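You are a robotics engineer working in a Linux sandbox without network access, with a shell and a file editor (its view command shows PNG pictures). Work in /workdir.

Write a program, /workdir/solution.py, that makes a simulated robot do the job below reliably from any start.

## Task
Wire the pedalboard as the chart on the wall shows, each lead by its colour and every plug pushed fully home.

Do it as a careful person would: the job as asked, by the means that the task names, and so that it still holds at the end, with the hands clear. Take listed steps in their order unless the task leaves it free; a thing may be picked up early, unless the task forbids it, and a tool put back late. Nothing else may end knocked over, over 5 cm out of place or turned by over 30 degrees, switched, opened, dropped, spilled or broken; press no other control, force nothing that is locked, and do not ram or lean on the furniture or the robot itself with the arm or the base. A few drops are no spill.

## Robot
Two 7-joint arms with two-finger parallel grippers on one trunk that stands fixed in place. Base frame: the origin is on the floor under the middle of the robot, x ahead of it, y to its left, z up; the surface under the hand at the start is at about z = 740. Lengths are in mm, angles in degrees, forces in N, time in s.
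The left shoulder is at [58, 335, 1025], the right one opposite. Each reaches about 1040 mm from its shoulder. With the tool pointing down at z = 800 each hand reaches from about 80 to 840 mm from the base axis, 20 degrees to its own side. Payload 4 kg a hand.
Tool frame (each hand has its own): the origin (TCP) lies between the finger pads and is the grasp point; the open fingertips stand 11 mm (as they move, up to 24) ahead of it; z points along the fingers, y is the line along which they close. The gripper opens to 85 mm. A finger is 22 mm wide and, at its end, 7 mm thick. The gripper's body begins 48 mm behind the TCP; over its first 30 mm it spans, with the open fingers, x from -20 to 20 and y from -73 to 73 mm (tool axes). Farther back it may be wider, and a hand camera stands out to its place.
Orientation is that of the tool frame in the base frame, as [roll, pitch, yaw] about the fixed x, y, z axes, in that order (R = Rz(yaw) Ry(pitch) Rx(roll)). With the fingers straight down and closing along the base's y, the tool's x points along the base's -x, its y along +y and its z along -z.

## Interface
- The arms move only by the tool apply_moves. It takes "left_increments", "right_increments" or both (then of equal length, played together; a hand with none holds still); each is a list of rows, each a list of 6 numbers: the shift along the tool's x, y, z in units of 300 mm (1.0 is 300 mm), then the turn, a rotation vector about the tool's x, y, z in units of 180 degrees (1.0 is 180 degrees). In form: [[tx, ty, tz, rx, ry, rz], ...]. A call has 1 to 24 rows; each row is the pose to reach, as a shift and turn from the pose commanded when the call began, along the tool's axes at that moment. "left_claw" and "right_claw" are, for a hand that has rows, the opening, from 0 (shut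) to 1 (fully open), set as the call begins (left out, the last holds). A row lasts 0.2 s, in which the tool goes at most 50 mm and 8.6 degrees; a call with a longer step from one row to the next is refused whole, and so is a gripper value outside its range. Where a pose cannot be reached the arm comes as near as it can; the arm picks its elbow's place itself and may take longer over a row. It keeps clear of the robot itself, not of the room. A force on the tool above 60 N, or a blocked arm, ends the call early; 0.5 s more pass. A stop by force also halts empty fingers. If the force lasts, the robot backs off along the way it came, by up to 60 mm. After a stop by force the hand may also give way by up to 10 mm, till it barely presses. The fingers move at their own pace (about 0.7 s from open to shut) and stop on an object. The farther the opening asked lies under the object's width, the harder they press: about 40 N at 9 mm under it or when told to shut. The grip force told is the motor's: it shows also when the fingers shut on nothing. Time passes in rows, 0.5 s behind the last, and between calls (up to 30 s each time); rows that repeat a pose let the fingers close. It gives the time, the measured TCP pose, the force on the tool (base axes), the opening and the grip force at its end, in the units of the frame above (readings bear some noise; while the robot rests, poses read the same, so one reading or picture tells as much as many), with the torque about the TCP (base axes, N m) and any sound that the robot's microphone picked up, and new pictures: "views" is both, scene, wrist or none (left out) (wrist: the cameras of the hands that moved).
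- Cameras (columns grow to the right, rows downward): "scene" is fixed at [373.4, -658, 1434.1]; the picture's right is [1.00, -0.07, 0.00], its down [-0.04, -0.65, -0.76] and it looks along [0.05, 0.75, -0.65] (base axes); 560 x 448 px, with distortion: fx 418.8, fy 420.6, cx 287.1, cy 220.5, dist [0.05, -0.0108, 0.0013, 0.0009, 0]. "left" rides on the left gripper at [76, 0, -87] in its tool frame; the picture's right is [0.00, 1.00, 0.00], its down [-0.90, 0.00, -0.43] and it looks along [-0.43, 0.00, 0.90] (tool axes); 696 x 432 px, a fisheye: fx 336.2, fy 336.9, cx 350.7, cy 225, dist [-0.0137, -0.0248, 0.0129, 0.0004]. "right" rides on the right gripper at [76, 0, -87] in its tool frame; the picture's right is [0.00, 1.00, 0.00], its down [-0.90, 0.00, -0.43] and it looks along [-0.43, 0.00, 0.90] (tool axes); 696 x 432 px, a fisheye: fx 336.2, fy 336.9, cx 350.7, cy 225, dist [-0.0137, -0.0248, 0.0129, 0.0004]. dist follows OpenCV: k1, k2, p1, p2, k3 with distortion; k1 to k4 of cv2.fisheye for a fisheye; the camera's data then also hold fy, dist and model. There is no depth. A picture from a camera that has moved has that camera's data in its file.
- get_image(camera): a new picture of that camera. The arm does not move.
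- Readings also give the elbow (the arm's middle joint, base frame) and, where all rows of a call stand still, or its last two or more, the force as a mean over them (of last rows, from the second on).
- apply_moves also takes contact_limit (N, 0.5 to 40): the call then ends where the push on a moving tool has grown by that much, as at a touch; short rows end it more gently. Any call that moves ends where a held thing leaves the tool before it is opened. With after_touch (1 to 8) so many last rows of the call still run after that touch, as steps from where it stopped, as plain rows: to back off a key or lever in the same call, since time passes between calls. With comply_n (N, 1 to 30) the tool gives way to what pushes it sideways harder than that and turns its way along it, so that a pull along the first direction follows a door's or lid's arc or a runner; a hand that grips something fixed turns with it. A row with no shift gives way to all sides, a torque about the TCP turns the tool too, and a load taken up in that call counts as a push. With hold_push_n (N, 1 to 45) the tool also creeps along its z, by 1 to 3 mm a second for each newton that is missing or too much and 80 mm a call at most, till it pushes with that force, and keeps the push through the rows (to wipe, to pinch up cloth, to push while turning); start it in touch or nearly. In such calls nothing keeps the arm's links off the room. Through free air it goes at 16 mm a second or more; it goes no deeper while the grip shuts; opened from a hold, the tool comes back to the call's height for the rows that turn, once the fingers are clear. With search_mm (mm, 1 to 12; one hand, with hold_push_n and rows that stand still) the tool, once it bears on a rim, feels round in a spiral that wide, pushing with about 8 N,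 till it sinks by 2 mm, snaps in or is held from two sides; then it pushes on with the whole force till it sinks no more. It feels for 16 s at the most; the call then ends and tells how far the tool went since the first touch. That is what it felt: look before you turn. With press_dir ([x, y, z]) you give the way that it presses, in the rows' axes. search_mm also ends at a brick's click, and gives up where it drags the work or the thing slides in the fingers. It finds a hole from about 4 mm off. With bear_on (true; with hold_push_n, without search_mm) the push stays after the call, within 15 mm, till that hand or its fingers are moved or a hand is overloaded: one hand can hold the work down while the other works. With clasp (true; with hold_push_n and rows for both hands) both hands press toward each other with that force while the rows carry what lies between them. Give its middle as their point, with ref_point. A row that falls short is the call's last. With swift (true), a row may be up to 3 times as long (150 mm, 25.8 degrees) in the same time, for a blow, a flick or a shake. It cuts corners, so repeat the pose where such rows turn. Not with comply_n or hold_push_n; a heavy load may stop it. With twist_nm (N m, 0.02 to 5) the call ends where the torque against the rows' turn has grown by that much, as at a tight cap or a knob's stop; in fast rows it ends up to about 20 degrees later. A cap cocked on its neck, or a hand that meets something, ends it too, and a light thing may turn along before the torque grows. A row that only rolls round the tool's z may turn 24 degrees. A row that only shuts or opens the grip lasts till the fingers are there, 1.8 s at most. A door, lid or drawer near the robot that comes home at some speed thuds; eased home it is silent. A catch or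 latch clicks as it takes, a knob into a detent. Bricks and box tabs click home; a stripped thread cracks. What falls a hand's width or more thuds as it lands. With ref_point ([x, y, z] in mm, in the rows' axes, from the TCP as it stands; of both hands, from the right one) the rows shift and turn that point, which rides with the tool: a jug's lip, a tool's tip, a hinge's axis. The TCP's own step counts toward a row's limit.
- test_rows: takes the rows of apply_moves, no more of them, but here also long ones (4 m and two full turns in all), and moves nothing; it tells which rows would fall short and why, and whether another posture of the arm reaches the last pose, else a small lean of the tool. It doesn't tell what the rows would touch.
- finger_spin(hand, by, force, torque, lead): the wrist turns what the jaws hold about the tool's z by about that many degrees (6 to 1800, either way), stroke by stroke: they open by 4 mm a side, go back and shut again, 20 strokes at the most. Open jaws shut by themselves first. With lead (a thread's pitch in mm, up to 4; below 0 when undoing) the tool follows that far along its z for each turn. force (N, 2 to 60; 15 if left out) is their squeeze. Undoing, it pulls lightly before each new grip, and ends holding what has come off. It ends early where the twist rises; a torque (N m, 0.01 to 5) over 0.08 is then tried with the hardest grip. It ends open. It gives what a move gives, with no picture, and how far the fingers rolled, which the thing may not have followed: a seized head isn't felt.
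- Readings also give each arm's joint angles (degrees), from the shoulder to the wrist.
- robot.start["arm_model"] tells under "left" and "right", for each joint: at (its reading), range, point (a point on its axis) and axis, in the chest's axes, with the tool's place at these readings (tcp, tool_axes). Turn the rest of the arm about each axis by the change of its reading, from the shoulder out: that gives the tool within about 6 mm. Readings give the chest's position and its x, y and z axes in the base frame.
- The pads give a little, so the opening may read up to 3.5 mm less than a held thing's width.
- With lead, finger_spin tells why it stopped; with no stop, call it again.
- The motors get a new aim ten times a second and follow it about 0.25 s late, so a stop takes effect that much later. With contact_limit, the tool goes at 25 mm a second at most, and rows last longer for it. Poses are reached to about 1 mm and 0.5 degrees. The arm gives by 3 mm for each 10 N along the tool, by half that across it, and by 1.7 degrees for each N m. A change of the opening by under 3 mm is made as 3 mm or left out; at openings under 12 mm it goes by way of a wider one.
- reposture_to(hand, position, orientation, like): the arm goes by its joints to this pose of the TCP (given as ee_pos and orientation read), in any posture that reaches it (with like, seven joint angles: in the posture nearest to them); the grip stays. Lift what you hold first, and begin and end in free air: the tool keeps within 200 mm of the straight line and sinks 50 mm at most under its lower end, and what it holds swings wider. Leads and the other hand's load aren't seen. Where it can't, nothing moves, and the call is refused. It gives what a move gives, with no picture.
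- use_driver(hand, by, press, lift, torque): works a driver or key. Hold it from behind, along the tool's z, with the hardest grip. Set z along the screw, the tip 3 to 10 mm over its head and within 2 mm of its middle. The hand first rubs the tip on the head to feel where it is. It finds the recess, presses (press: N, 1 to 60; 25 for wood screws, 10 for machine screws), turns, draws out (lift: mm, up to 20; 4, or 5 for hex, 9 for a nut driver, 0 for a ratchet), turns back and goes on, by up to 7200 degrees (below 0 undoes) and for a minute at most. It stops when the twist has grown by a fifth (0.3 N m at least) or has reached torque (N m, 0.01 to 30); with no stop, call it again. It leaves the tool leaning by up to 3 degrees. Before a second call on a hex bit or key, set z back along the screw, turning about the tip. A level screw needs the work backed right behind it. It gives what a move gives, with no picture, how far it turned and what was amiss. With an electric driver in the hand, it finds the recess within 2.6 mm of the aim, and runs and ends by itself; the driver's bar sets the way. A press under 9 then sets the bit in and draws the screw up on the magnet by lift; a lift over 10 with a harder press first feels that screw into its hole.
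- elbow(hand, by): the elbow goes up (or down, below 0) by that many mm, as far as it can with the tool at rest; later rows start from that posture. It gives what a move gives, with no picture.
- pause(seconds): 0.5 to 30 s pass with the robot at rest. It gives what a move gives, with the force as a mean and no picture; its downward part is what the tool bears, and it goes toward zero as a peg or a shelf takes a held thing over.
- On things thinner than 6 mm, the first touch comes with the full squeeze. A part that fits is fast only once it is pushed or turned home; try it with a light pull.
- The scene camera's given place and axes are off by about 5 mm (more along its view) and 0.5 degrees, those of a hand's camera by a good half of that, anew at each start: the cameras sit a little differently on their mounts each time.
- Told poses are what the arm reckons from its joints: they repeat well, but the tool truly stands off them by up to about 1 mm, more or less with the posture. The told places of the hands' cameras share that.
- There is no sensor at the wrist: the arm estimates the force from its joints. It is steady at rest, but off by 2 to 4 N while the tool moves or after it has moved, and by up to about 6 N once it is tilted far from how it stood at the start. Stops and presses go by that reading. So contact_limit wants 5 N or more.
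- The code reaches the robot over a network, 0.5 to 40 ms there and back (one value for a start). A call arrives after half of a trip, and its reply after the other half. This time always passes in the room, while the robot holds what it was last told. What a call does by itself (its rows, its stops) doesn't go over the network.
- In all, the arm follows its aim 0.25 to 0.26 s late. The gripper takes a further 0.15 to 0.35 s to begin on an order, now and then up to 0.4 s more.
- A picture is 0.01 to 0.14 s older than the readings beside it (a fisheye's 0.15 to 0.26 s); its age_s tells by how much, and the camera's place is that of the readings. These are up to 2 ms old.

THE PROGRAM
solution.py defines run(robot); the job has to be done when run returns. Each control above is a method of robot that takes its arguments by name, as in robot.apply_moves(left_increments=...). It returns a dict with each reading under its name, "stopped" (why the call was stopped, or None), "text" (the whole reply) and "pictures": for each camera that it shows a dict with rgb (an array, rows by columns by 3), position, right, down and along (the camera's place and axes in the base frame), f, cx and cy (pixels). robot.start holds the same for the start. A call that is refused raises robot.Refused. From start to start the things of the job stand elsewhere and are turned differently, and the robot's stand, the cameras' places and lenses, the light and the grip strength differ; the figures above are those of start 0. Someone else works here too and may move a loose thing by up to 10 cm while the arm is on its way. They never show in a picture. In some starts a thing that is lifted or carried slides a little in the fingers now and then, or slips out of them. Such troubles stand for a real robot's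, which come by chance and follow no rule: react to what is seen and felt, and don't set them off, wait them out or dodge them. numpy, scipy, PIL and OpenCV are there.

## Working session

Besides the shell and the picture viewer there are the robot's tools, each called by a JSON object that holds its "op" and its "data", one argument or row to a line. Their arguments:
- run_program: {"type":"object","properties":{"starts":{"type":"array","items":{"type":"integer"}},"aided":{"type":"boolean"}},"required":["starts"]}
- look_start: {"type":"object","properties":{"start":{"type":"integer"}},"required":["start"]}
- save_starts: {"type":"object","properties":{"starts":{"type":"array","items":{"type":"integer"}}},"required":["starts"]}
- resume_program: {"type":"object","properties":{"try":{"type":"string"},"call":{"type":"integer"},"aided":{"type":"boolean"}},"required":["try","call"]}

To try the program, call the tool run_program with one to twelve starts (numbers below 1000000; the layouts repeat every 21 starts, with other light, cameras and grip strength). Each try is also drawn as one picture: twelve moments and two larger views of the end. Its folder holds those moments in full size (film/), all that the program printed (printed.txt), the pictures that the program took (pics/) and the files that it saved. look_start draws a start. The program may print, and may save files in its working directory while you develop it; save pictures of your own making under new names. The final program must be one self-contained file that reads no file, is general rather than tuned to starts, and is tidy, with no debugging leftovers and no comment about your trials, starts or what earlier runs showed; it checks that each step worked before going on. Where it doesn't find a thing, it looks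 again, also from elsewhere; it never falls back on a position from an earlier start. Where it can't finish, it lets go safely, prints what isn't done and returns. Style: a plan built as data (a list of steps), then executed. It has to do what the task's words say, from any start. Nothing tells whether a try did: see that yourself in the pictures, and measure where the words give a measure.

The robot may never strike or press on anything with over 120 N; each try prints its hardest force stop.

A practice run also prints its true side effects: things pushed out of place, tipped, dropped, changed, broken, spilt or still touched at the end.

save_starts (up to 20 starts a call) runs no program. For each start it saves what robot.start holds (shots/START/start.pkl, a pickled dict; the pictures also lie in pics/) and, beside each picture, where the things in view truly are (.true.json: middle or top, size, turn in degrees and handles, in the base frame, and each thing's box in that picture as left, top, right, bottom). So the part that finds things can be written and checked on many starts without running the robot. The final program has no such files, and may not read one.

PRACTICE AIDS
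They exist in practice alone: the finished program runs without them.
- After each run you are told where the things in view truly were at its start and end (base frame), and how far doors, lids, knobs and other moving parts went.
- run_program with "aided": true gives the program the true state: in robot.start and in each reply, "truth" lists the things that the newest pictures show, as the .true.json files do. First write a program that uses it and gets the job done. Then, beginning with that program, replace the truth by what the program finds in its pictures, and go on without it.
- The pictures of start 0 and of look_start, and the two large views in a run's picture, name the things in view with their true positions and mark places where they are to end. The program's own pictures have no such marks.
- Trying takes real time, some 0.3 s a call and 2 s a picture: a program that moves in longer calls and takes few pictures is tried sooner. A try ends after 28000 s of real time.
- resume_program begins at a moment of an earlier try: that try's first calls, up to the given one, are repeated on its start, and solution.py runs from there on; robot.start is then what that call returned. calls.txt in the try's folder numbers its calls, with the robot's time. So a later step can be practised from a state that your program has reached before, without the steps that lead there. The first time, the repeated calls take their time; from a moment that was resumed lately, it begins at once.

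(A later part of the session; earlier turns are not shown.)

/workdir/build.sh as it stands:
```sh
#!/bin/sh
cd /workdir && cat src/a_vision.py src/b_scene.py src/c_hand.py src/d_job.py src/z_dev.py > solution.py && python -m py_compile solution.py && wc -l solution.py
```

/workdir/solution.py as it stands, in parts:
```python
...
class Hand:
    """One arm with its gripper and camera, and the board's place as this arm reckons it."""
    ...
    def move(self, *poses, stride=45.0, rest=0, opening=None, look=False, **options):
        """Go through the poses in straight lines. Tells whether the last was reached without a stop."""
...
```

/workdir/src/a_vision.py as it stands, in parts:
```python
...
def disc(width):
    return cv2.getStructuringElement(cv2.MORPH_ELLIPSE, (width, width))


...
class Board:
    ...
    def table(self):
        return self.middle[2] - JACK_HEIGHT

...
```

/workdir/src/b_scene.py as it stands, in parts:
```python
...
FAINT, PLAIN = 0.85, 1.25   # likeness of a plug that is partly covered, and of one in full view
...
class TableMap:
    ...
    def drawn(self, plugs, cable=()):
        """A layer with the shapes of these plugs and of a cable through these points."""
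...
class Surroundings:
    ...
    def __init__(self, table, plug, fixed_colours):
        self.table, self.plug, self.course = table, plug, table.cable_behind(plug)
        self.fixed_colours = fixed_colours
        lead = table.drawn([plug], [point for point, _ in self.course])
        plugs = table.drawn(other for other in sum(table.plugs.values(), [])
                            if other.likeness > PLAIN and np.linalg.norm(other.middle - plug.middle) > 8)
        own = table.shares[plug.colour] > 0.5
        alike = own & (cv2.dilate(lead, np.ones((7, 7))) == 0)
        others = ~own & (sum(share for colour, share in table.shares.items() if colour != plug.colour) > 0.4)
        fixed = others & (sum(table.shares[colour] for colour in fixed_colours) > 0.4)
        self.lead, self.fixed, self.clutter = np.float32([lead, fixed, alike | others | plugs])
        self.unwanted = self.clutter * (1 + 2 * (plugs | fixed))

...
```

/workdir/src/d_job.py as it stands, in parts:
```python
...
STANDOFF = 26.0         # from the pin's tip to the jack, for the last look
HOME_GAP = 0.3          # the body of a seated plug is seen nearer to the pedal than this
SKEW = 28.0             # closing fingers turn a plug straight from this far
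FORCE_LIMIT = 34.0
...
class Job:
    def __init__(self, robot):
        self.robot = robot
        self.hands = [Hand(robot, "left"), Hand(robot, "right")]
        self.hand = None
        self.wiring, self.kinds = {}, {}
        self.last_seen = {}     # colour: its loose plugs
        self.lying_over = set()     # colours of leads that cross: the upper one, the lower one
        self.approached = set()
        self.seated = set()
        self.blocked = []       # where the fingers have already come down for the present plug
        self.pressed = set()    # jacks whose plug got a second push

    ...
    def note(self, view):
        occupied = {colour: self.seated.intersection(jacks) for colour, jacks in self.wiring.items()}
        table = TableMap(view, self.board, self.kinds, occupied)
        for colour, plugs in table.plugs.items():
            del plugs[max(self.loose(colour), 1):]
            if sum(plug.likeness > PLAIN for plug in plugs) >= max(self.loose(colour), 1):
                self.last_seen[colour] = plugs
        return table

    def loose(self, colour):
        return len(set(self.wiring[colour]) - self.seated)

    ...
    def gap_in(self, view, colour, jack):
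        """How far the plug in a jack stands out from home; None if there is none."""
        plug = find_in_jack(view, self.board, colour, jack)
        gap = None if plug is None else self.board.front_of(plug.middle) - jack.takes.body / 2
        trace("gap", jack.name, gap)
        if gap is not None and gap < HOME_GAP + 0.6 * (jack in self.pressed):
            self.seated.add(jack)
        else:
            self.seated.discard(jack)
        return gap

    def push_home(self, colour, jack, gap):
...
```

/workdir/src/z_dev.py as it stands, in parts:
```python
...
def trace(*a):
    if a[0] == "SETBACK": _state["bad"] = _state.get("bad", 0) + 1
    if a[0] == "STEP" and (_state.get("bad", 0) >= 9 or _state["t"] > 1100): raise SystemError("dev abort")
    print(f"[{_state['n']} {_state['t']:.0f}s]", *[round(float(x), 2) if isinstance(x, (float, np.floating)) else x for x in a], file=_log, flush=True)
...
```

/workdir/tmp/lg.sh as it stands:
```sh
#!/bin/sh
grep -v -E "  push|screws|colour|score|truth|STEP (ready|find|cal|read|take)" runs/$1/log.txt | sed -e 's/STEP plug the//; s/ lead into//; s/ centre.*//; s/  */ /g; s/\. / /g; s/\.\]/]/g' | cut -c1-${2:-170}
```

```bash
cd /workdir; tmp/lg.sh 020_start240 150 | head -90; grep -c tug runs/020_*/log.txt; grep -h "!!" runs/020_*/log.txt | cut -c1-200 | head -20
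```

```text
[24 72s] purple POWER 18V
[27 80s] grasp body cost 0.0 0 landing [-0 -0.5] 21.0 plug [ 404.4 -115.6] -18.73 right False hook None
[30 88s] took 0.4 12.1
[36 102s] lineup [ 5 18.1 0 ] -> [ 4.2 18.9 -1 ] aside -0.03
[47 120s] gap POWER 18V -0.45
[47 120s] purple ECHO DC
[49 126s] grasp body cost 0.0 0 landing [-0 0.5] 21.0 plug [ 398.6 -181.2] -65.77 right False hook None
[52 133s] took 0.3 11.5
[58 147s] lineup [ 5 18 0] -> [ 4.5 18.3 1 ] aside -0.61
[69 164s] gap ECHO DC -0.6
[69 164s] green ECHO IN
[71 169s] grasp body cost 1.0 0 landing [-0 -0.5] 23.0 plug [457.1 -27.3] -22.64 right False hook None
[73 174s] !! stopped in row 14 (right hand): the force on the tool changed by as much as was asked; the commanded pose now lies on the row's line, as 
[74 176s] took 7.3 13.7
[74 176s] SETBACK the fingers have not got the plug alone
[76 179s] green ECHO IN
[78 184s] grasp body cost 5.8 0 landing [-12 -0.5] 23.0 plug [457.5 -26.9] -22.46 right False hook None
[80 189s] !! stopped in row 14 (right hand): the force on the tool changed by as much as was asked; the commanded pose now lies on the row's line, as 
[83 194s] took 6.1 13.7
[83 194s] SETBACK the fingers have not got the plug alone
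[85 197s] green ECHO IN
[87 202s] grasp body cost 5.86 0 landing [12 0] 22.0 plug [457.3 -27.5] -22.07 right False hook None
[89 207s] !! stopped in row 14 (right hand): the force on the tool changed by as much as was asked; the commanded pose now lies on the row's line, as 
[92 212s] took 7.7 13.7
[92 212s] SETBACK the fingers have not got the plug alone
[94 215s] green FUZZ OUT
[97 225s] grasp body cost 1.0 0 landing [-0 0.5] 23.0 plug [469.9 -1.9] -28.26 left False hook None
[99 231s] !! stopped in row 14 (left hand): the force on the tool changed by as much as was asked; the commanded pose now lies on the row's line, as f
[100 232s] took 5.19 13.7
[100 232s] SETBACK the fingers have not got the plug alone
[102 235s] green FUZZ OUT
[104 240s] grasp body cost 4.8 0 landing [-12 -0.5] 23.0 plug [470.2 -1.9] -29.11 left False hook None
[109 250s] took -0.31 13.7
[117 264s] lineup [ 2 16.4 0 ] -> [ 2.5 18.1 0 ] aside -0.31
[133 288s] gap FUZZ OUT -0.84
[133 288s] orange POWER 9V
[135 293s] grasp body cost 54.19 0 landing [32 -0] 16.0 plug [414.6 82.6] 31.82 left False hook None
[140 304s] took 0.19 12.1
[146 319s] lineup [ 5 17.9 0 ] -> [ 5.5 19.1 -3 ] aside -0.46
[157 337s] gap POWER 9V -0.84
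[157 337s] orange FUZZ DC
[159 342s] grasp body cost 0.0 0 landing [0 0] 22.0 plug [402.9 131 ] 57.65 left False hook None
[162 350s] took -0.31 11.5
[168 364s] lineup [ 5 17.4 0 ] -> [ 5.5 19.1 0 ] aside -0.16
[179 382s] gap FUZZ DC -1.05
[179 382s] yellow FUZZ IN
[181 388s] grasp body cost 0.0 0 landing [0 0.5] 23.0 plug [461 159.6] 52.12 left False hook None
[184 395s] took -0.41 14.0
[190 407s] lineup [ 2 16.3 0 ] -> [ 1.5 18.3 0.5] aside -0.27
[206 431s] gap FUZZ IN -0.75
[206 431s] yellow BOOST OUT
[208 437s] grasp body cost 0.0 0 landing [0 0] 24.0 plug [424.9 203 ] 50.57 left False hook None
[211 444s] took -0.31 13.7
[217 457s] lineup [ 2 16.4 0 ] -> [ 2.8 18.1 1 ] aside -0.66
[232 480s] gap BOOST OUT -1.07
[232 480s] STEP look over the wiring
[233 482s] gap BOOST OUT -0.88
[233 482s] gap FUZZ IN -0.89
[233 482s] gap FUZZ DC -0.89
[233 482s] gap FUZZ OUT -0.47
[235 489s] gap POWER 9V -0.62
[235 489s] gap POWER 18V -0.59
[235 489s] gap ECHO IN None
[235 489s] gap ECHO DC -0.64
[235 489s] purple POWER 18V
[235 489s] purple ECHO DC
[235 489s] green ECHO IN
[237 495s] grasp cable cost 50.15 0 landing [-53 0.3] 14.0 plug [490.1 -55.1] -33.11 right False hook None
[240 502s] took 2.0
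[247 515s] grasp body cost 1.6 0 landing [4 0] 24.0 plug [445.2 -35.7] -33.83 right False hook None
[249 520s] !! stopped in row 14 (right hand): the force on the tool changed by as much as was asked; the commanded pose now lies on the row's line, as
[252 524s] took 0.2 13.7
[258 539s] lineup [ 2 16.9 0 ] -> [ 1.8 17.2 0.5] aside -0.59
[273 562s] gap ECHO IN -0.42
[273 562s] green FUZZ OUT
[273 562s] orange POWER 9V
[273 562s] orange FUZZ DC
[273 562s] yellow FUZZ IN
[273 562s] yellow BOOST OUT
[273 562s] STEP look over the wiring
[275 569s] gap BOOST OUT -0.82
[275 569s] gap FUZZ IN -0.89
[275 569s] gap FUZZ DC -1.05
[275 569s] gap FUZZ OUT -0.69
[277 576s] gap POWER 9V -0.88
[277 576s] gap POWER 18V -0.76
[277 576s] gap ECHO IN -0.79
[277 576s] gap ECHO DC -0.71
[278 579s] END real 666.36 {'left': (array([ 2.4, 1.5, 2.1, 0.1, 0 , -0.1]), array([538.3, 15.6, 783.4]), np.float64(0.020882388042622418)), 'right': 
runs/020_start231/log.txt:0
runs/020_start232/log.txt:0
runs/020_start233/log.txt:0
runs/020_start237/log.txt:0
runs/020_start238/log.txt:0
runs/020_start240/log.txt:0
runs/020_start243/log.txt:0
runs/020_start246/log.txt:0
runs/020_start247/log.txt:0
runs/020_start249/log.txt:0
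runs/020_start250/log.txt:0
runs/020_start251/log.txt:0
[73 177s]   !! stopped in row 14 (right hand): the force on the tool changed by as much as was asked; the commanded pose now lies on the row's line, as far along as the tool got None
[196 421s]   !! stopped in row 14 (left hand): the force on the tool changed by as much as was asked; the commanded pose now lies on the row's line, as far along as the tool got None
[73 174s]   !! stopped in row 14 (right hand): the force on the tool changed by as much as was asked; the commanded pose now lies on the row's line, as far along as the tool got None
[80 189s]   !! stopped in row 14 (right hand): the force on the tool changed by as much as was asked; the commanded pose now lies on the row's line, as far along as the tool got None
[89 207s]   !! stopped in row 14 (right hand): the force on the tool changed by as much as was asked; the commanded pose now lies on the row's line, as far along as the tool got None
[99 231s]   !! stopped in row 14 (left hand): the force on the tool changed by as much as was asked; the commanded pose now lies on the row's line, as far along as the tool got None
[249 520s]   !! stopped in row 14 (right hand): the force on the tool changed by as much as was asked; the commanded pose now lies on the row's line, as far along as the tool got None
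```

View /workdir/runs/020_start240/film.png

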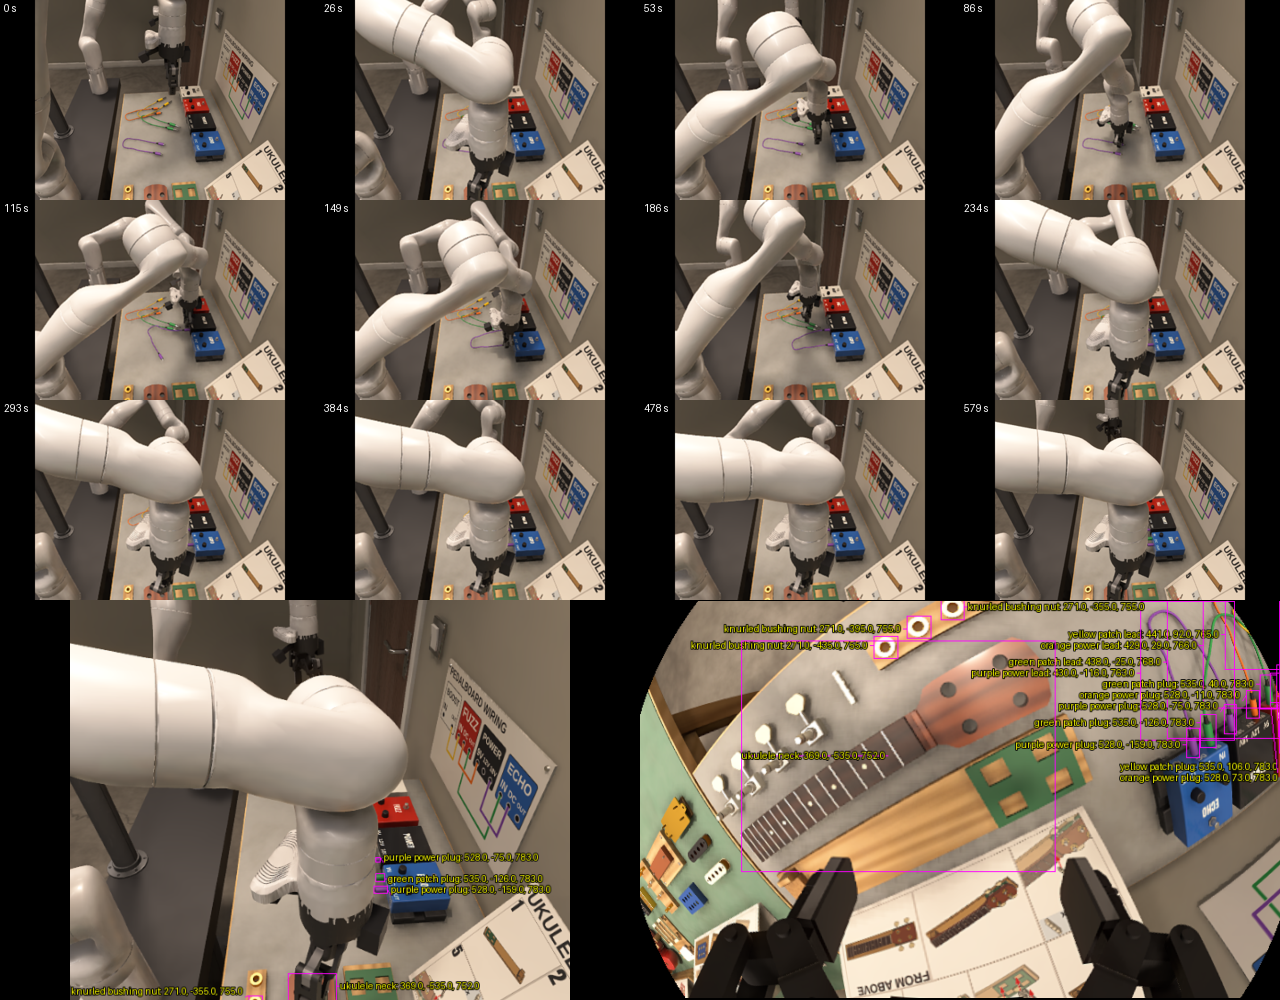

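```bash
cd /workdir && cat tmp/gp.py; python tmp/gp.py 020_start240 71:g 78:g 97:g 104:g
```

```text
# show planned grasps on logged pictures:  RUN n:colour ...
exec(open('/workdir/tmp/dv.py').read().split("if __name__")[0])
ims=[]
for arg in sys.argv[1:]:
    if ':' not in arg: P=load(arg); continue
    n,c=arg.split(':'); n=max(k for k in P if k<=int(n)); c=next(k for k in KINDS if k.startswith(c))
    v,b,rep,side=P[n]; t=TableMap(v,b,KINDS,occ(v,b)); tcp=np.array(rep[side+'_ee_pos'])
    p=min(t.plugs[c],key=lambda p:np.linalg.norm((p.middle-(tcp+v.position*.5)/1.5)[:2]))
    fixed=[k for k in KINDS if any(find_in_jack(v,b,k,j) for j in JACKS if j.takes is KINDS[k])]
    t0=time.time(); S=Surroundings(t,p,fixed); G=list(S.grasps(p.yaw,p.tip)); t0=time.time()-t0
    pts=patch(p.grip,p.yaw,np.arange(-110,70,.4),np.arange(-50,50,.4)).reshape(250,450,3).transpose(1,0,2)[::-1,::-1]
    rgb=np.stack([v.sample(v.balanced[...,k],pts) for k in range(3)],-1)
    cl=t.sample(S.clutter,pts); edge=cv2.morphologyEx((cl>.5).astype(np.uint8),cv2.MORPH_GRADIENT,np.ones((2,2)))>0
    im=np.ascontiguousarray(rgb.clip(0,255).astype(np.uint8)); im[edge]=(255,0,255)
    for cab,col in ((False,(255,0,0)),(True,(0,0,255))):
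        L=[g for g in G if g.on_cable==cab]
        if not L: continue
        g=min(L,key=lambda g:g.cost)
        for sd in 1,-1:
            q=patch(g.landing,g.yaw,[-11,11],[sd*g.opening/2,sd*(g.opening/2+7)])[[0,1,3,2]]-p.grip
            uv=np.stack([(50-q@heading(p.yaw+90))/.4,(70-q@heading(p.yaw))/.4],-1).astype(np.int32)
            cv2.polylines(im,[uv],True,col,1)
        cv2.putText(im,f'{g.cost:.0f}',(5,45+25*cab),0,.7,col,2)
    cv2.putText(im,f'{n} {"cov" if S.is_covered() else ""}',(5,20),0,.7,(255,255,0),2); ims.append(im)
print(t0); sheet(ims,min(len(ims),7))
0.05089306831359863
```

View /workdir/tmp/a.png

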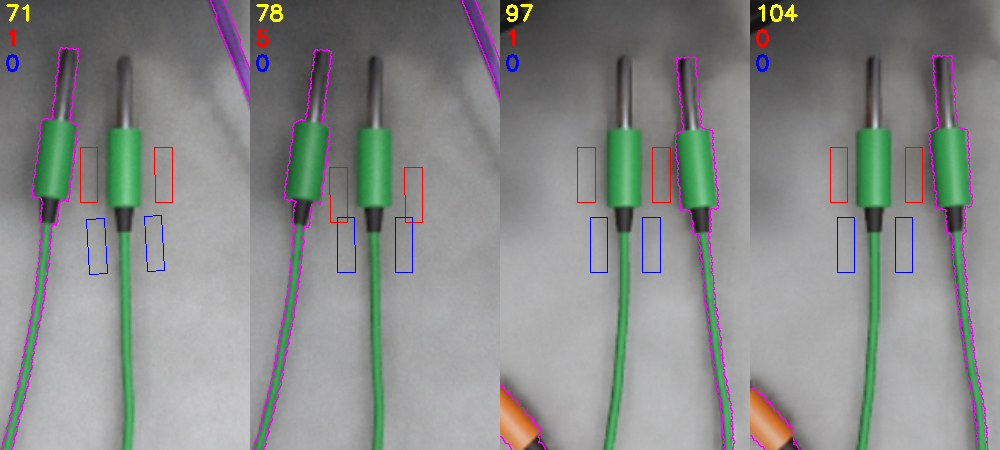

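```bash
cd /workdir && grep -n -B32 -A22 SETBACK runs/020_start246/log.txt | grep -v -E "screws|colour|score" | cut -c1-190; echo; tmp/lg.sh 020_start237 150 | grep -B12 -A12 SETBACK
```

```text
49-[107 247s] STEP plug the orange lead into FUZZ DC
50-[110 257s] grasp body cost 0.0 0 landing [0. 0.] 22.0 plug [434.2  83.2] 46.4 left False hook None
51-[113 264s] took -0.37 11.6
55-[119 277s] lineup [ 5.  17.3  0. ] -> [ 6.2 18.6  0. ] aside 1.0 centre [  6.2   0.  -18.6] hole [ 0.   0.6 -0.2]
56-[121 281s]   push 2.0 gap 5.9 F 5.8  [-0.2 -1.4]
57-[122 282s]   push -2.0 gap 4.5 F 9.7  [ 0.  -1.4]
58-[123 283s]   push -6.0 gap 3.3 F 15.4  [ 0.  -1.2]
59-[124 284s]   push -10.0 gap -0.9 F 15.1 snap [ 0.  -1.5]
60-[125 285s]   push -14.0 gap -1.0 F 22.3  [ 0.  -1.4]
61-[130 295s] gap FUZZ DC -0.21
62-[130 295s] STEP plug the green lead into FUZZ OUT
63-[134 310s] grasp cable cost 0.0 0 landing [-28.    0.3] 16.0 plug [ 359.8 -106.3] -35.46 left False hook None
64-[137 318s] took 6.5
65-[146 341s] grasp body cost 0.0 0 landing [0. 0.] 24.0 plug [327.1 -75. ] -29.68 left False hook None
66-[149 348s] took -0.77 13.9
70-[157 370s] lineup [ 2.  15.9  0. ] -> [ 2.8 17.4 -0.5] aside 1.18 centre [ 12.8  -0.  -17.5] hole [ 0.   0.2 -0. ]
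71-[159 374s]   push 22.0 gap 22.3 F 0.4  [-0.2 -1.6]
72-[160 375s]   push 18.0 gap 19.0 F 4.2  [-0.2 -1.3]
73-[161 377s]   push 14.0 gap 17.1 F 5.1  [-0.3 -1.4]
74-[162 378s]   push 10.0 gap 12.0 F 3.8  [-0.2 -1.6]
75-[163 379s]   push 6.0 gap 10.5 F 9.1  [-0.2 -1.4]
76-[164 380s]   push 2.0 gap 9.1 F 15.1  [-0.1 -1.4]
77-[165 381s]   push -2.0 gap 3.4 F 10.7  [-0.1 -1.9]
78-[166 382s]   push -6.0 gap -0.9 F 9.3 snap [-0.2 -1.7]
79-[167 383s]   push -10.0 gap -1.0 F 16.8  [-0.3 -1.6]
80-[172 393s] gap FUZZ OUT 0.39
81:[172 393s] SETBACK the plug is not home in FUZZ OUT
82-[172 393s] STEP plug the green lead into FUZZ OUT
83-[173 395s] gap FUZZ OUT 0.27
84-[173 395s] STEP plug the green lead into ECHO IN
85-[176 405s] grasp body cost 0.0 0 landing [0. 0.] 24.0 plug [ 342.6 -125.7] -22.89 right False hook None
86-[179 412s] took -0.02 13.6
90-[187 433s] lineup [ 2.  16.7  0. ] -> [ 2.8 16.9 -1. ] aside 0.28 centre [ 12.7  -0.1 -17.1] hole [ 0.   0.2 -0.1]
91-[189 438s]   push 22.0 gap 21.3 F 0.0  [ 0.2 -1.1]
92-[190 439s]   push 18.0 gap 18.9 F 1.1  [ 0.1 -1.1]
93-[191 440s]   push 14.0 gap 16.7 F 5.4  [-0.  -1.1]
94-[192 441s]   push 10.0 gap 11.5 F 3.3  [-0.  -1.4]
95-[193 442s]   push 6.0 gap 10.4 F 7.4  [-0.3 -1. ]
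96-[194 443s]   push 2.0 gap 9.0 F 13.5  [-0.  -1.3]
97-[195 444s]   push -2.0 gap 3.8 F 11.5  [-0.  -1.4]
98-[196 446s]   push -6.0 gap 0.7 F 11.3  [ 0.2 -1.2]
99-[197 447s]   push -10.0 gap -1.4 F 13.9 snap [ 0.1 -1. ]
100-[198 448s]   push -14.0 gap -1.5 F 21.8  [ 0.1 -0.8]
101-[203 457s] gap ECHO IN -0.02
102-[203 457s] STEP plug the yellow lead into FUZZ IN
103-[206 467s] grasp body cost 0.0 0 landing [0. 0.] 24.0 plug [440.1 155.4] -20.68 left False hook None

[27 80s] grasp body cost 47.69 0 landing [32 -0] 16.0 plug [ 394 -101.7] -4.69 right False hook None
[32 92s] took -0.04 12.0
[38 106s] lineup [ 5 17.7 0 ] -> [ 3.5 17.7 2.5] aside 0.54
[48 123s] gap POWER 18V -0.7
[48 123s] purple ECHO DC
[50 129s] grasp body cost 0.0 0 landing [0 0] 22.0 plug [ 410.3 -178.5] -58.46 right False hook None
[53 136s] took 0.16 11.5
[59 149s] lineup [ 5 17.9 0 ] -> [ 4.2 17.9 2 ] aside 0.17
[69 166s] gap ECHO DC -0.66
[69 166s] green ECHO IN
[71 171s] grasp cable cost 261.47 0 landing [-112.9 -2.4] 12.0 plug [485.6 -61.2] 9.38 right False hook None
[73 177s] !! stopped in row 14 (right hand): the force on the tool changed by as much as was asked; the commanded pose now lies on the row's line, as 
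[74 179s] SETBACK the fingers shut on nothing
[76 182s] green ECHO IN
[78 186s] grasp cable cost 212.01 0 landing [-38 0.5] 13.0 plug [485.5 -60.9] 7.45 right False hook None
[81 193s] took 2.9
[88 205s] grasp cable cost 7.97 0 landing [-43 0.8] 13.0 plug [437.2 -68.2] 6.64 right False hook None
[91 212s] took 2.9
[98 225s] grasp body cost 66.19 0 landing [-24 -0.5] 23.0 plug [382.6 -81.3] -9.53 right False hook None
[103 236s] took -0.14 13.9
[111 254s] lineup [ 2 16.6 0 ] -> [ 1.5 17.1 1 ] aside 0.11
[126 278s] gap ECHO IN -0.14
[126 278s] green FUZZ OUT
[129 288s] grasp body cost 0.0 0 landing [0 0] 24.0 plug [424.9 -16.5] 52.01 left False hook None
[132 295s] took 0.23 13.7
```

```bash
cd /workdir && python - <<'E'
import glob,re,numpy as np
for f in sorted(glob.glob('runs/0[12][057]_start*/log.txt')):
    L=open(f).read().split('\n'); first={}; last={}
    for l in L:
        m=re.match(r'\[\d+ \d+s\] gap (\w+ \w+) (-?[\d.]+)',l)
        if m: first.setdefault(m[1],float(m[2])); last[m[1]]=float(m[2])
    if len(last)<8: continue
    ks=sorted(last); a=np.array([first[k] for k in ks]); b=np.array([last[k] for k in ks])
    print(f[5:17], 'med %.2f'%np.median(b), np.round(b-np.median(b),1), 'vs first', np.round(b-a,1))
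print(ks)
E
```

```text
015_start1/l med -0.67 [-0.1  0.2  0.2 -0.  -0.2  0.   0.  -0.1] vs first [-0.1  0.3 -0.2 -0.3 -0.1 -0.2  0.2 -0.2]
015_start11/ med -0.39 [-0.2  0.   0.1 -0.2 -0.2  0.  -0.   0.1] vs first [-0.1 -0.2 -0.7  0.2  0.2 -0.2  0.3 -0.2]
015_start12/ med -0.58 [ 0.1  0.1  0.4 -0.4 -0.3  0.1 -0.1 -0.1] vs first [ 0.1  0.2  0.4  0.  -0.  -0.1  0.3 -0.2]
015_start13/ med -0.79 [ 0.2 -0.1 -0.2  0.2  0.1  0.5 -0.3 -0.5] vs first [ 0.  -0.2 -0.4 -0.1  0.4  0.1 -0.5 -0.4]
015_start14/ med -0.50 [ 0.2 -0.3 -0.1  0.1  0.1  0.3 -0.2 -0.3] vs first [ 0.2 -0.4  0.1  0.   0.  -0.2 -0.  -0.3]
015_start16/ med -0.52 [-0.1  2.2  0.4 -0.1 -0.1  0.   0.1 -0. ] vs first [ 0.1  2.  -3.6 -0.2 -0.2 -0.1 -0.3 -0.6]
015_start17/ med -0.72 [ 0.2 -0.2 -0.3  0.2  0.2  0.4 -0.3 -0.4] vs first [ 0.4 -0.3 -0.4 -0.1  0.1  0.1 -0.4 -0.4]
015_start18/ med -0.75 [ 0.1  0.   0.  -0.  -0.1  0.5 -0.1 -0.2] vs first [ 0.1 -0.2 -0.4 -0.2  0.  -0.2 -0.5 -0.5]
015_start19/ med -0.42 [ 0.2 -0.2 -0.1  0.2 -0.1  0.1 -0.1  0.1] vs first [ 0.4 -0.2  0.1  0.2  0.  -0.3 -0.   0.6]
015_start2/l med -0.52 [-0.1  0.2 -0.1 -0.  -0.2  0.   0.1  0.1] vs first [-0.1 -0.1  0.1  0.3  0.1  0.   0.2  0.5]
017_start210 med -0.72 [ 0.1 -0.2 -0.1  0.3  0.2  0.6 -0.4 -0.3] vs first [ 0.2 -0.3 -0.5  0.4  0.3 -0.  -0.5 -0.5]
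017_start212 med -0.79 [ 0.   0.2  0.  -0.  -0.   0.2 -0.3 -0.2] vs first [ 0.4  0.1  0.2 -0.2  0.2 -0.1 -0.3 -0.1]
017_start213 med -0.55 [ 0.2 -0.3 -0.1  0.1  0.1  0.2 -0.3 -0.1] vs first [ 0.2  0.1 -0.1 -0.1  0.1  0.1  0.1 -0.2]
017_start214 med -0.70 [ 0.1 -0.2 -0.2  0.1  0.   0.3 -0.  -0.3] vs first [ 0.2  0.1 -0.1  0.   0.   0.   0.1 -0.6]
017_start215 med -0.70 [ 0.  -0.1  0.1  0.  -0.   0.2 -0.1 -0.2] vs first [-0.1  0.2  0.  -0.1  0.1  0.  -0.1 -0.1]
017_start216 med -0.80 [-0.1 -0.1  0.  -0.   0.   0.3  0.1 -0.1] vs first [-0.3 -0.2 -0.4 -0.3  0.2 -0.4 -0.1 -0.8]
017_start217 med -0.51 [ 0.3 -0.2 -0.2  0.2  0.2  0.2 -0.3 -0.4] vs first [ 0.2 -0.4 -0.2  0.3  0.3  0.1 -0.5 -0.3]
017_start219 med -0.72 [-0.  -0.1  0.2 -0.2  0.1  0.2  0.  -0.1] vs first [ 0.2  0.2  0.5  0.1  0.3  0.   0.1 -0.2]
017_start225 med -0.72 [ 0.   0.1 -0.  -0.  -0.   0.4  1.2 -0.2] vs first [ 0.5 -0.2 -0.4 -0.2  0.4  0.2  1.  -0.1]
017_start226 med -0.85 [ 0.   0.2  0.3 -0.  -0.   0.2 -0.1 -0.2] vs first [ 0.1  0.4 -3.8 -0.5 -0.4 -0.4 -0.1 -0.4]
017_start230 med -0.82 [ 0.1 -0.3 -0.1  0.2  0.1  0.4 -0.4 -0.4] vs first [-0.1 -0.6 -0.4 -0.1  0.1 -0.1 -0.3 -0.4]
020_start231 med -0.51 [ 0.3 -0.5 -0.2  0.2  0.2  0.3 -0.3 -0.2] vs first [ 0.  -0.1 -0.1  0.3  0.   0.   0.3 -0.2]
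020_start232 med -0.55 [ 0.1 -0.5 -0.1  0.2  0.4  0.2 -0.3 -0.4] vs first [-0.1 -0.3  0.1 -0.1 -0.2 -0.3 -0.2 -0.6]
020_start233 med -1.23 [ 0.3 -0.2 -0.2  0.2  0.2  0.6 -0.3 -0.8] vs first [ 0.1  0.1 -0.4 -0.1  0.1 -0.1 -0.4 -1. ]
020_start237 med -0.55 [-0.1  0.   0.2 -0.  -0.   0.3  0.7 -0.1] vs first [ 0.   0.1 -0.2 -0.1 -0.   0.1  0.8 -0.2]
020_start238 med -0.56 [ 0.   0.1 -0.   0.1 -0.1  0.2 -0.  -0.1] vs first [ 0.  -0.5 -0.4  0.1  0.2  0.  -0.2 -0.4]
020_start240 med -0.80 [-0.   0.1  0.  -0.2 -0.1  0.1  0.  -0.1] vs first [ 0.3 -0.1 -0.4  0.  -0.1  0.2 -0.3 -0. ]
020_start243 med -0.55 [ 0.1 -0.2 -0.   0.   0.2  0.3 -0.3 -0.4] vs first [ 0.3 -0.5 -0.3  0.4  0.4  0.3 -0.4 -0.4]
020_start246 med -0.24 [ 0.2 -0.5  0.  -0.   0.1  0.4 -0.7 -0.7] vs first [-0.2 -0.1 -0.2 -0.1 -0.3 -0.3 -0.2 -0.2]
020_start247 med -0.68 [-0.1  0.4  0.1 -0.   0.   0.4 -0.  -0.1] vs first [ 0.   0.7 -0.  -0.2  0.2 -0.2  0.1 -0.3]
020_start249 med -0.78 [-0.   0.1  0.1 -0.   0.   0.1 -0.2 -0.2] vs first [ 0.2  0.2  0.1 -0.2  0.  -0.2 -0.1 -0.4]
020_start250 med -0.62 [ 0.  -0.   0.1  0.  -0.2 -0.1  0.  -0.2] vs first [-0.  -0.5 -0.2 -0.1  0.  -0.1 -0.2 -0.1]
020_start251 med -0.79 [-0.2  0.   0.2  0.1 -0.   0.4 -0.  -0.3] vs first [-0.3 -0.4 -0.6 -0.1 -0.2 -0.2 -0.4 -0.4]
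['BOOST OUT', 'ECHO DC', 'ECHO IN', 'FUZZ DC', 'FUZZ IN', 'FUZZ OUT', 'POWER 18V', 'POWER 9V']
```

```bash
cd /workdir && python - <<'E'
import glob,re,numpy as np
rows=[]
for f in sorted(glob.glob('runs/0[12][057]_start*/log.txt')):
    for l in open(f):
        m=re.match(r'\[(\d+) \d+s\] lineup \[(.*?)\] -> \[(.*?)\] aside (\S+)',l)
        if m:
            a=np.array(m[2].split(),float); b=np.array(m[3].split(),float); rows.append((f[5:17],m[1],b-a,float(m[4])))
D=np.array([r[2] for r in rows]); print(len(rows),D.mean(0),D.std(0))
for r in rows:
    if abs(r[2][0])>3 or abs(r[2][1]-0.8)>2 or abs(r[2][2])>6 or abs(r[3])>1.5: print(r)
E
grep -h SETBACK runs/0[12][057]_start*/log.txt | cut -d' ' -f4- | sort | uniq -c; grep -h "no side view" runs/020*/log.txt | head; grep -h screws runs/020*/log.txt | awk '{print $4}' | sort -n | head -5 | xargs; grep -h "score" runs/020*/log.txt | awk '{print $4}' | sort -n | head -8 | xargs; grep -h colour runs/020*/log.txt | cut -d' ' -f4- | awk '{print}' | python -c "
import sys,re,numpy as np
R=[]
for l in sys.stdin:
    v=np.array(re.findall(r'[\d.]+',l),float); c=l.split()[-1]; i=['yellow','orange','green','purple'].index(c); R.append((v[i],np.delete(v,i).max(),c))
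R.sort(); print(R[:6]); R.sort(key=lambda r:-r[1]); print(R[:6])"
```

```text
296 [-0.05067568  0.3         0.18412162] [1.32888882 0.90209965 1.6094268 ]
('015_start1/l', '34', array([0. , 0.7, 0. ]), -1.58)
('015_start13/', '116', array([4.5, 0. , 1.5]), -0.5)
('015_start16/', '213', array([-4.5,  0.5, -0.5]), -1.13)
('015_start2/l', '85', array([0. , 0. , 0.5]), -1.53)
('015_start2/l', '165', array([ 0.7, -2. ,  5. ]), 0.19)
('015_start2/l', '187', array([  2.7,  -3.3, -14.5]), -5.33)
('015_start2/l', '204', array([  0.5, -10.8,  -4.5]), 0.0)
('017_start212', '135', array([3.7, 1. , 0. ]), 0.06)
('017_start216', '116', array([0.8, 1.5, 0. ]), 1.81)
('017_start216', '139', array([-1.7,  0.7,  0. ]), 1.55)
('017_start216', '187', array([-0.2,  0.7,  0.5]), 1.51)
('017_start216', '222', array([ 5. ,  0.2, -3.5]), 1.64)
('017_start217', '199', array([ 3.5, -0.8, -4.5]), 0.0)
('017_start219', '140', array([-0.3, -1.3, -9. ]), 0.48)
('017_start225', '83', array([-3. , -2.3,  3. ]), -1.17)
('017_start225', '170', array([ 9. , -2.3,  4.5]), -0.2)
('017_start229', '259', array([-7.5, -1.5, -4.5]), -0.53)
('020_start238', '229', array([ 4. , -0.7, -5.5]), -1.31)
('020_start246', '96', array([-5. , -0.8, -2.5]), 1.06)
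('020_start247', '209', array([-4.5,  0. ,  0. ]), -0.49)
     13 the fingers have not got the plug alone
      1 the fingers met something on the way down
      3 the fingers shut on nothing
      1 the jacks don't show clearly
      3 the left hand did not get through: None
      1 the plug does not go into FUZZ OUT
      1 the plug does not go into POWER 9V
      2 the plug is not home in ECHO IN
      1 the plug is not home in FUZZ OUT
      5 the purple plug is no longer where it was seen
      1 the right hand did not get through: None
      8 the yellow plug is no longer where it was seen
0.72 0.73 0.76 0.77 0.77
10.96 15.76 17.16 17.78 18.06 18.57 18.75 20.13
[(np.float64(104.0), np.float64(0.0), 'orange'), (np.float64(118.0), np.float64(0.0), 'orange'), (np.float64(120.0), np.float64(3.0), 'yellow'), (np.float64(121.0), np.float64(0.0), 'purple'), (np.float64(122.0), np.float64(0.0), 'purple'), (np.float64(124.0), np.float64(0.0), 'purple')]
[(np.float64(120.0), np.float64(3.0), 'yellow'), (np.float64(104.0), np.float64(0.0), 'orange'), (np.float64(118.0), np.float64(0.0), 'orange'), (np.float64(121.0), np.float64(0.0), 'purple'), (np.float64(122.0), np.float64(0.0), 'purple'), (np.float64(124.0), np.float64(0.0), 'purple')]
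```

```bash
cd /workdir && python - <<'E'
p='src/b_scene.py'; s=open(p).read()
old='''        plugs = table.drawn(other for other in sum(table.plugs.values(), [])
                            if other.likeness > PLAIN and np.linalg.norm(other.middle - plug.middle) > 8)
'''
new=old+'''        plugs = cv2.dilate(plugs, disc(7))      # a finger is thicker at a plug's height than at its end
'''
assert old in s; s=s.replace(old,new); open(p,'w').write(s)

p='src/d_job.py'; s=open(p).read()
old='''HOME_GAP = 0.3          # the body of a seated plug is seen nearer to the pedal than this
'''
new='''SEATED_GAP = -0.6       # between the pedal and the edge of a seated plug's colour
PLAY = 0.8              # a plug that stands out this much farther than the seated ones is not home
'''
assert old in s; s=s.replace(old,new)
old=s[s.index("        if gap is not None and gap < HOME_GAP"):s.index("        return gap\n")]
new='''        self.seated.pop(jack, None)
        usual = np.median([SEATED_GAP, *self.seated.values()])
        if gap is not None and gap < usual + PLAY * (2 if jack in self.pressed else 1):
            self.seated[jack] = gap
'''
s=s.replace(old,new)
s=s.replace("        self.seated = set()\n","        self.seated = {}        # jack: the gap that its plug was last seen with\n")
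s=s.replace("{colour: self.seated.intersection(jacks) for","{colour: self.seated.keys() & jacks for")
s=s.replace("return len(set(self.wiring[colour]) - self.seated)","return sum(jack not in self.seated for jack in self.wiring[colour])")
open(p,'w').write(s)
E
grep -n "seated" src/d_job.py; ./build.sh; python tmp/gp.py 020_start240 71:g 97:g 135:o 237:g 020_start237 71:g 78:g 88:g
```

```text
10:SEATED_GAP = -0.6       # between the pedal and the edge of a seated plug's colour
11:PLAY = 0.8              # a plug that stands out this much farther than the seated ones is not home
84:        self.seated = {}        # jack: the gap that its plug was last seen with
146:        occupied = {colour: self.seated.keys() & jacks for colour, jacks in self.wiring.items()}
155:        return sum(jack not in self.seated for jack in self.wiring[colour])
209:        """A cost for what is in the gripper's way but for the table's clutter: pedals, seated plugs, past bumps."""
214:        seated = [board.at(front, jack.offset) for jack in self.seated for front in range(0, 56, 5)]
215:        offsets = np.reshape(seated, (-1, 1, 3)) - way
343:        aim, force, snapped, seated = gap, 0.0, False, False
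344:        while force < FORCE_LIMIT and aim > -24 and not seated:
356:            seated = before - gap < 0.7 and (force > 15 if snapped else force > 24 and abs(gap) < 1)
385:        self.seated.pop(jack, None)
386:        usual = np.median([SEATED_GAP, *self.seated.values()])
388:            self.seated[jack] = gap
407:        if jack in self.seated:
410:        if jack in self.seated:
418:        if jack not in self.seated:
515:            undone = [step for step in plan if step.arguments[1] not in job.seated]
1396 solution.py
0.05072188377380371
```

View /workdir/tmp/a.png

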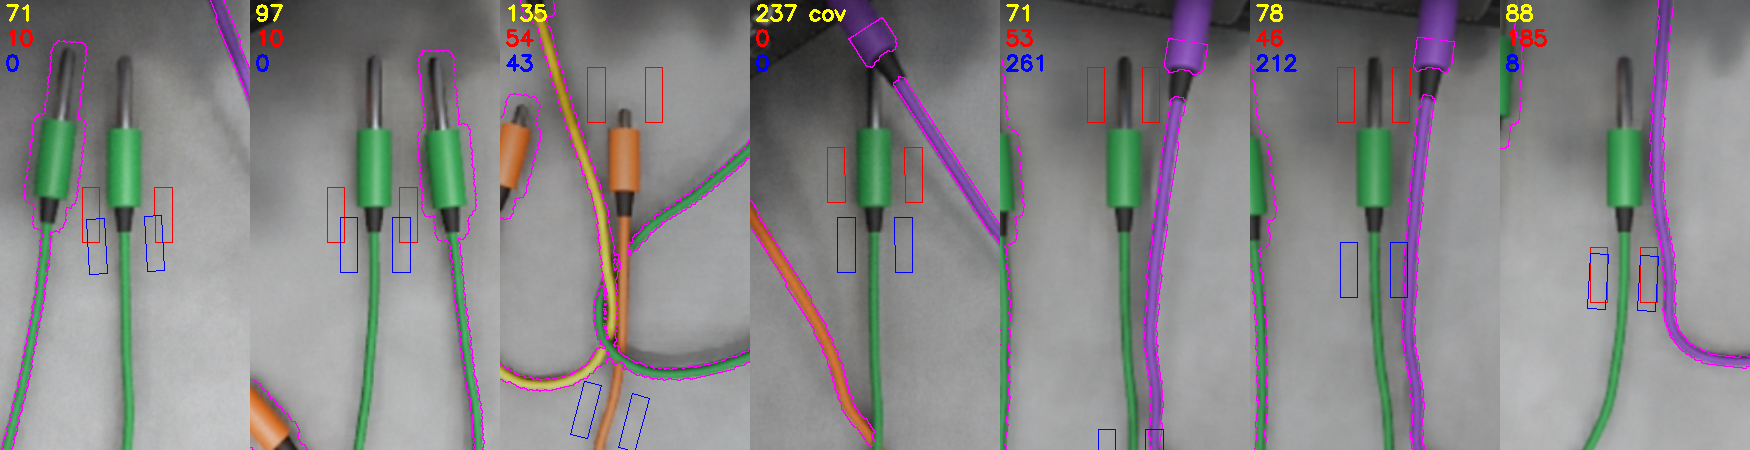

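```bash
cd /workdir && cat > src/z_drop.py <<'E'

_rng = np.random.default_rng()
_carry = Hand.carry
_drops = {"n": 0, "at": set(_rng.choice(np.arange(1, 10), 3, replace=False).tolist())}
def _dropping(self, *poses):
    if len(poses) == 4:
        _drops["n"] += 1
        if _drops["n"] in _drops["at"]:
            k = int(_rng.integers(1, 5))
            _carry(self, *poses[:k])
            trace("DROP after", k)
            self.move(opening=30, rest=4); self.move(opening=0, rest=4)
            return _carry(self, *poses[k:])
    return _carry(self, *poses)
Hand.carry = _dropping
E
sed -i 's/_state.get("bad", 0) >= 9 or _state\["t"\] > 1100/_state.get("bad", 0) >= 16 or _state["t"] > 1600/' src/z_dev.py
./build.sh && cat src/z_drop.py >> solution.py && python -m py_compile solution.py
```

```text
1396 solution.py
```

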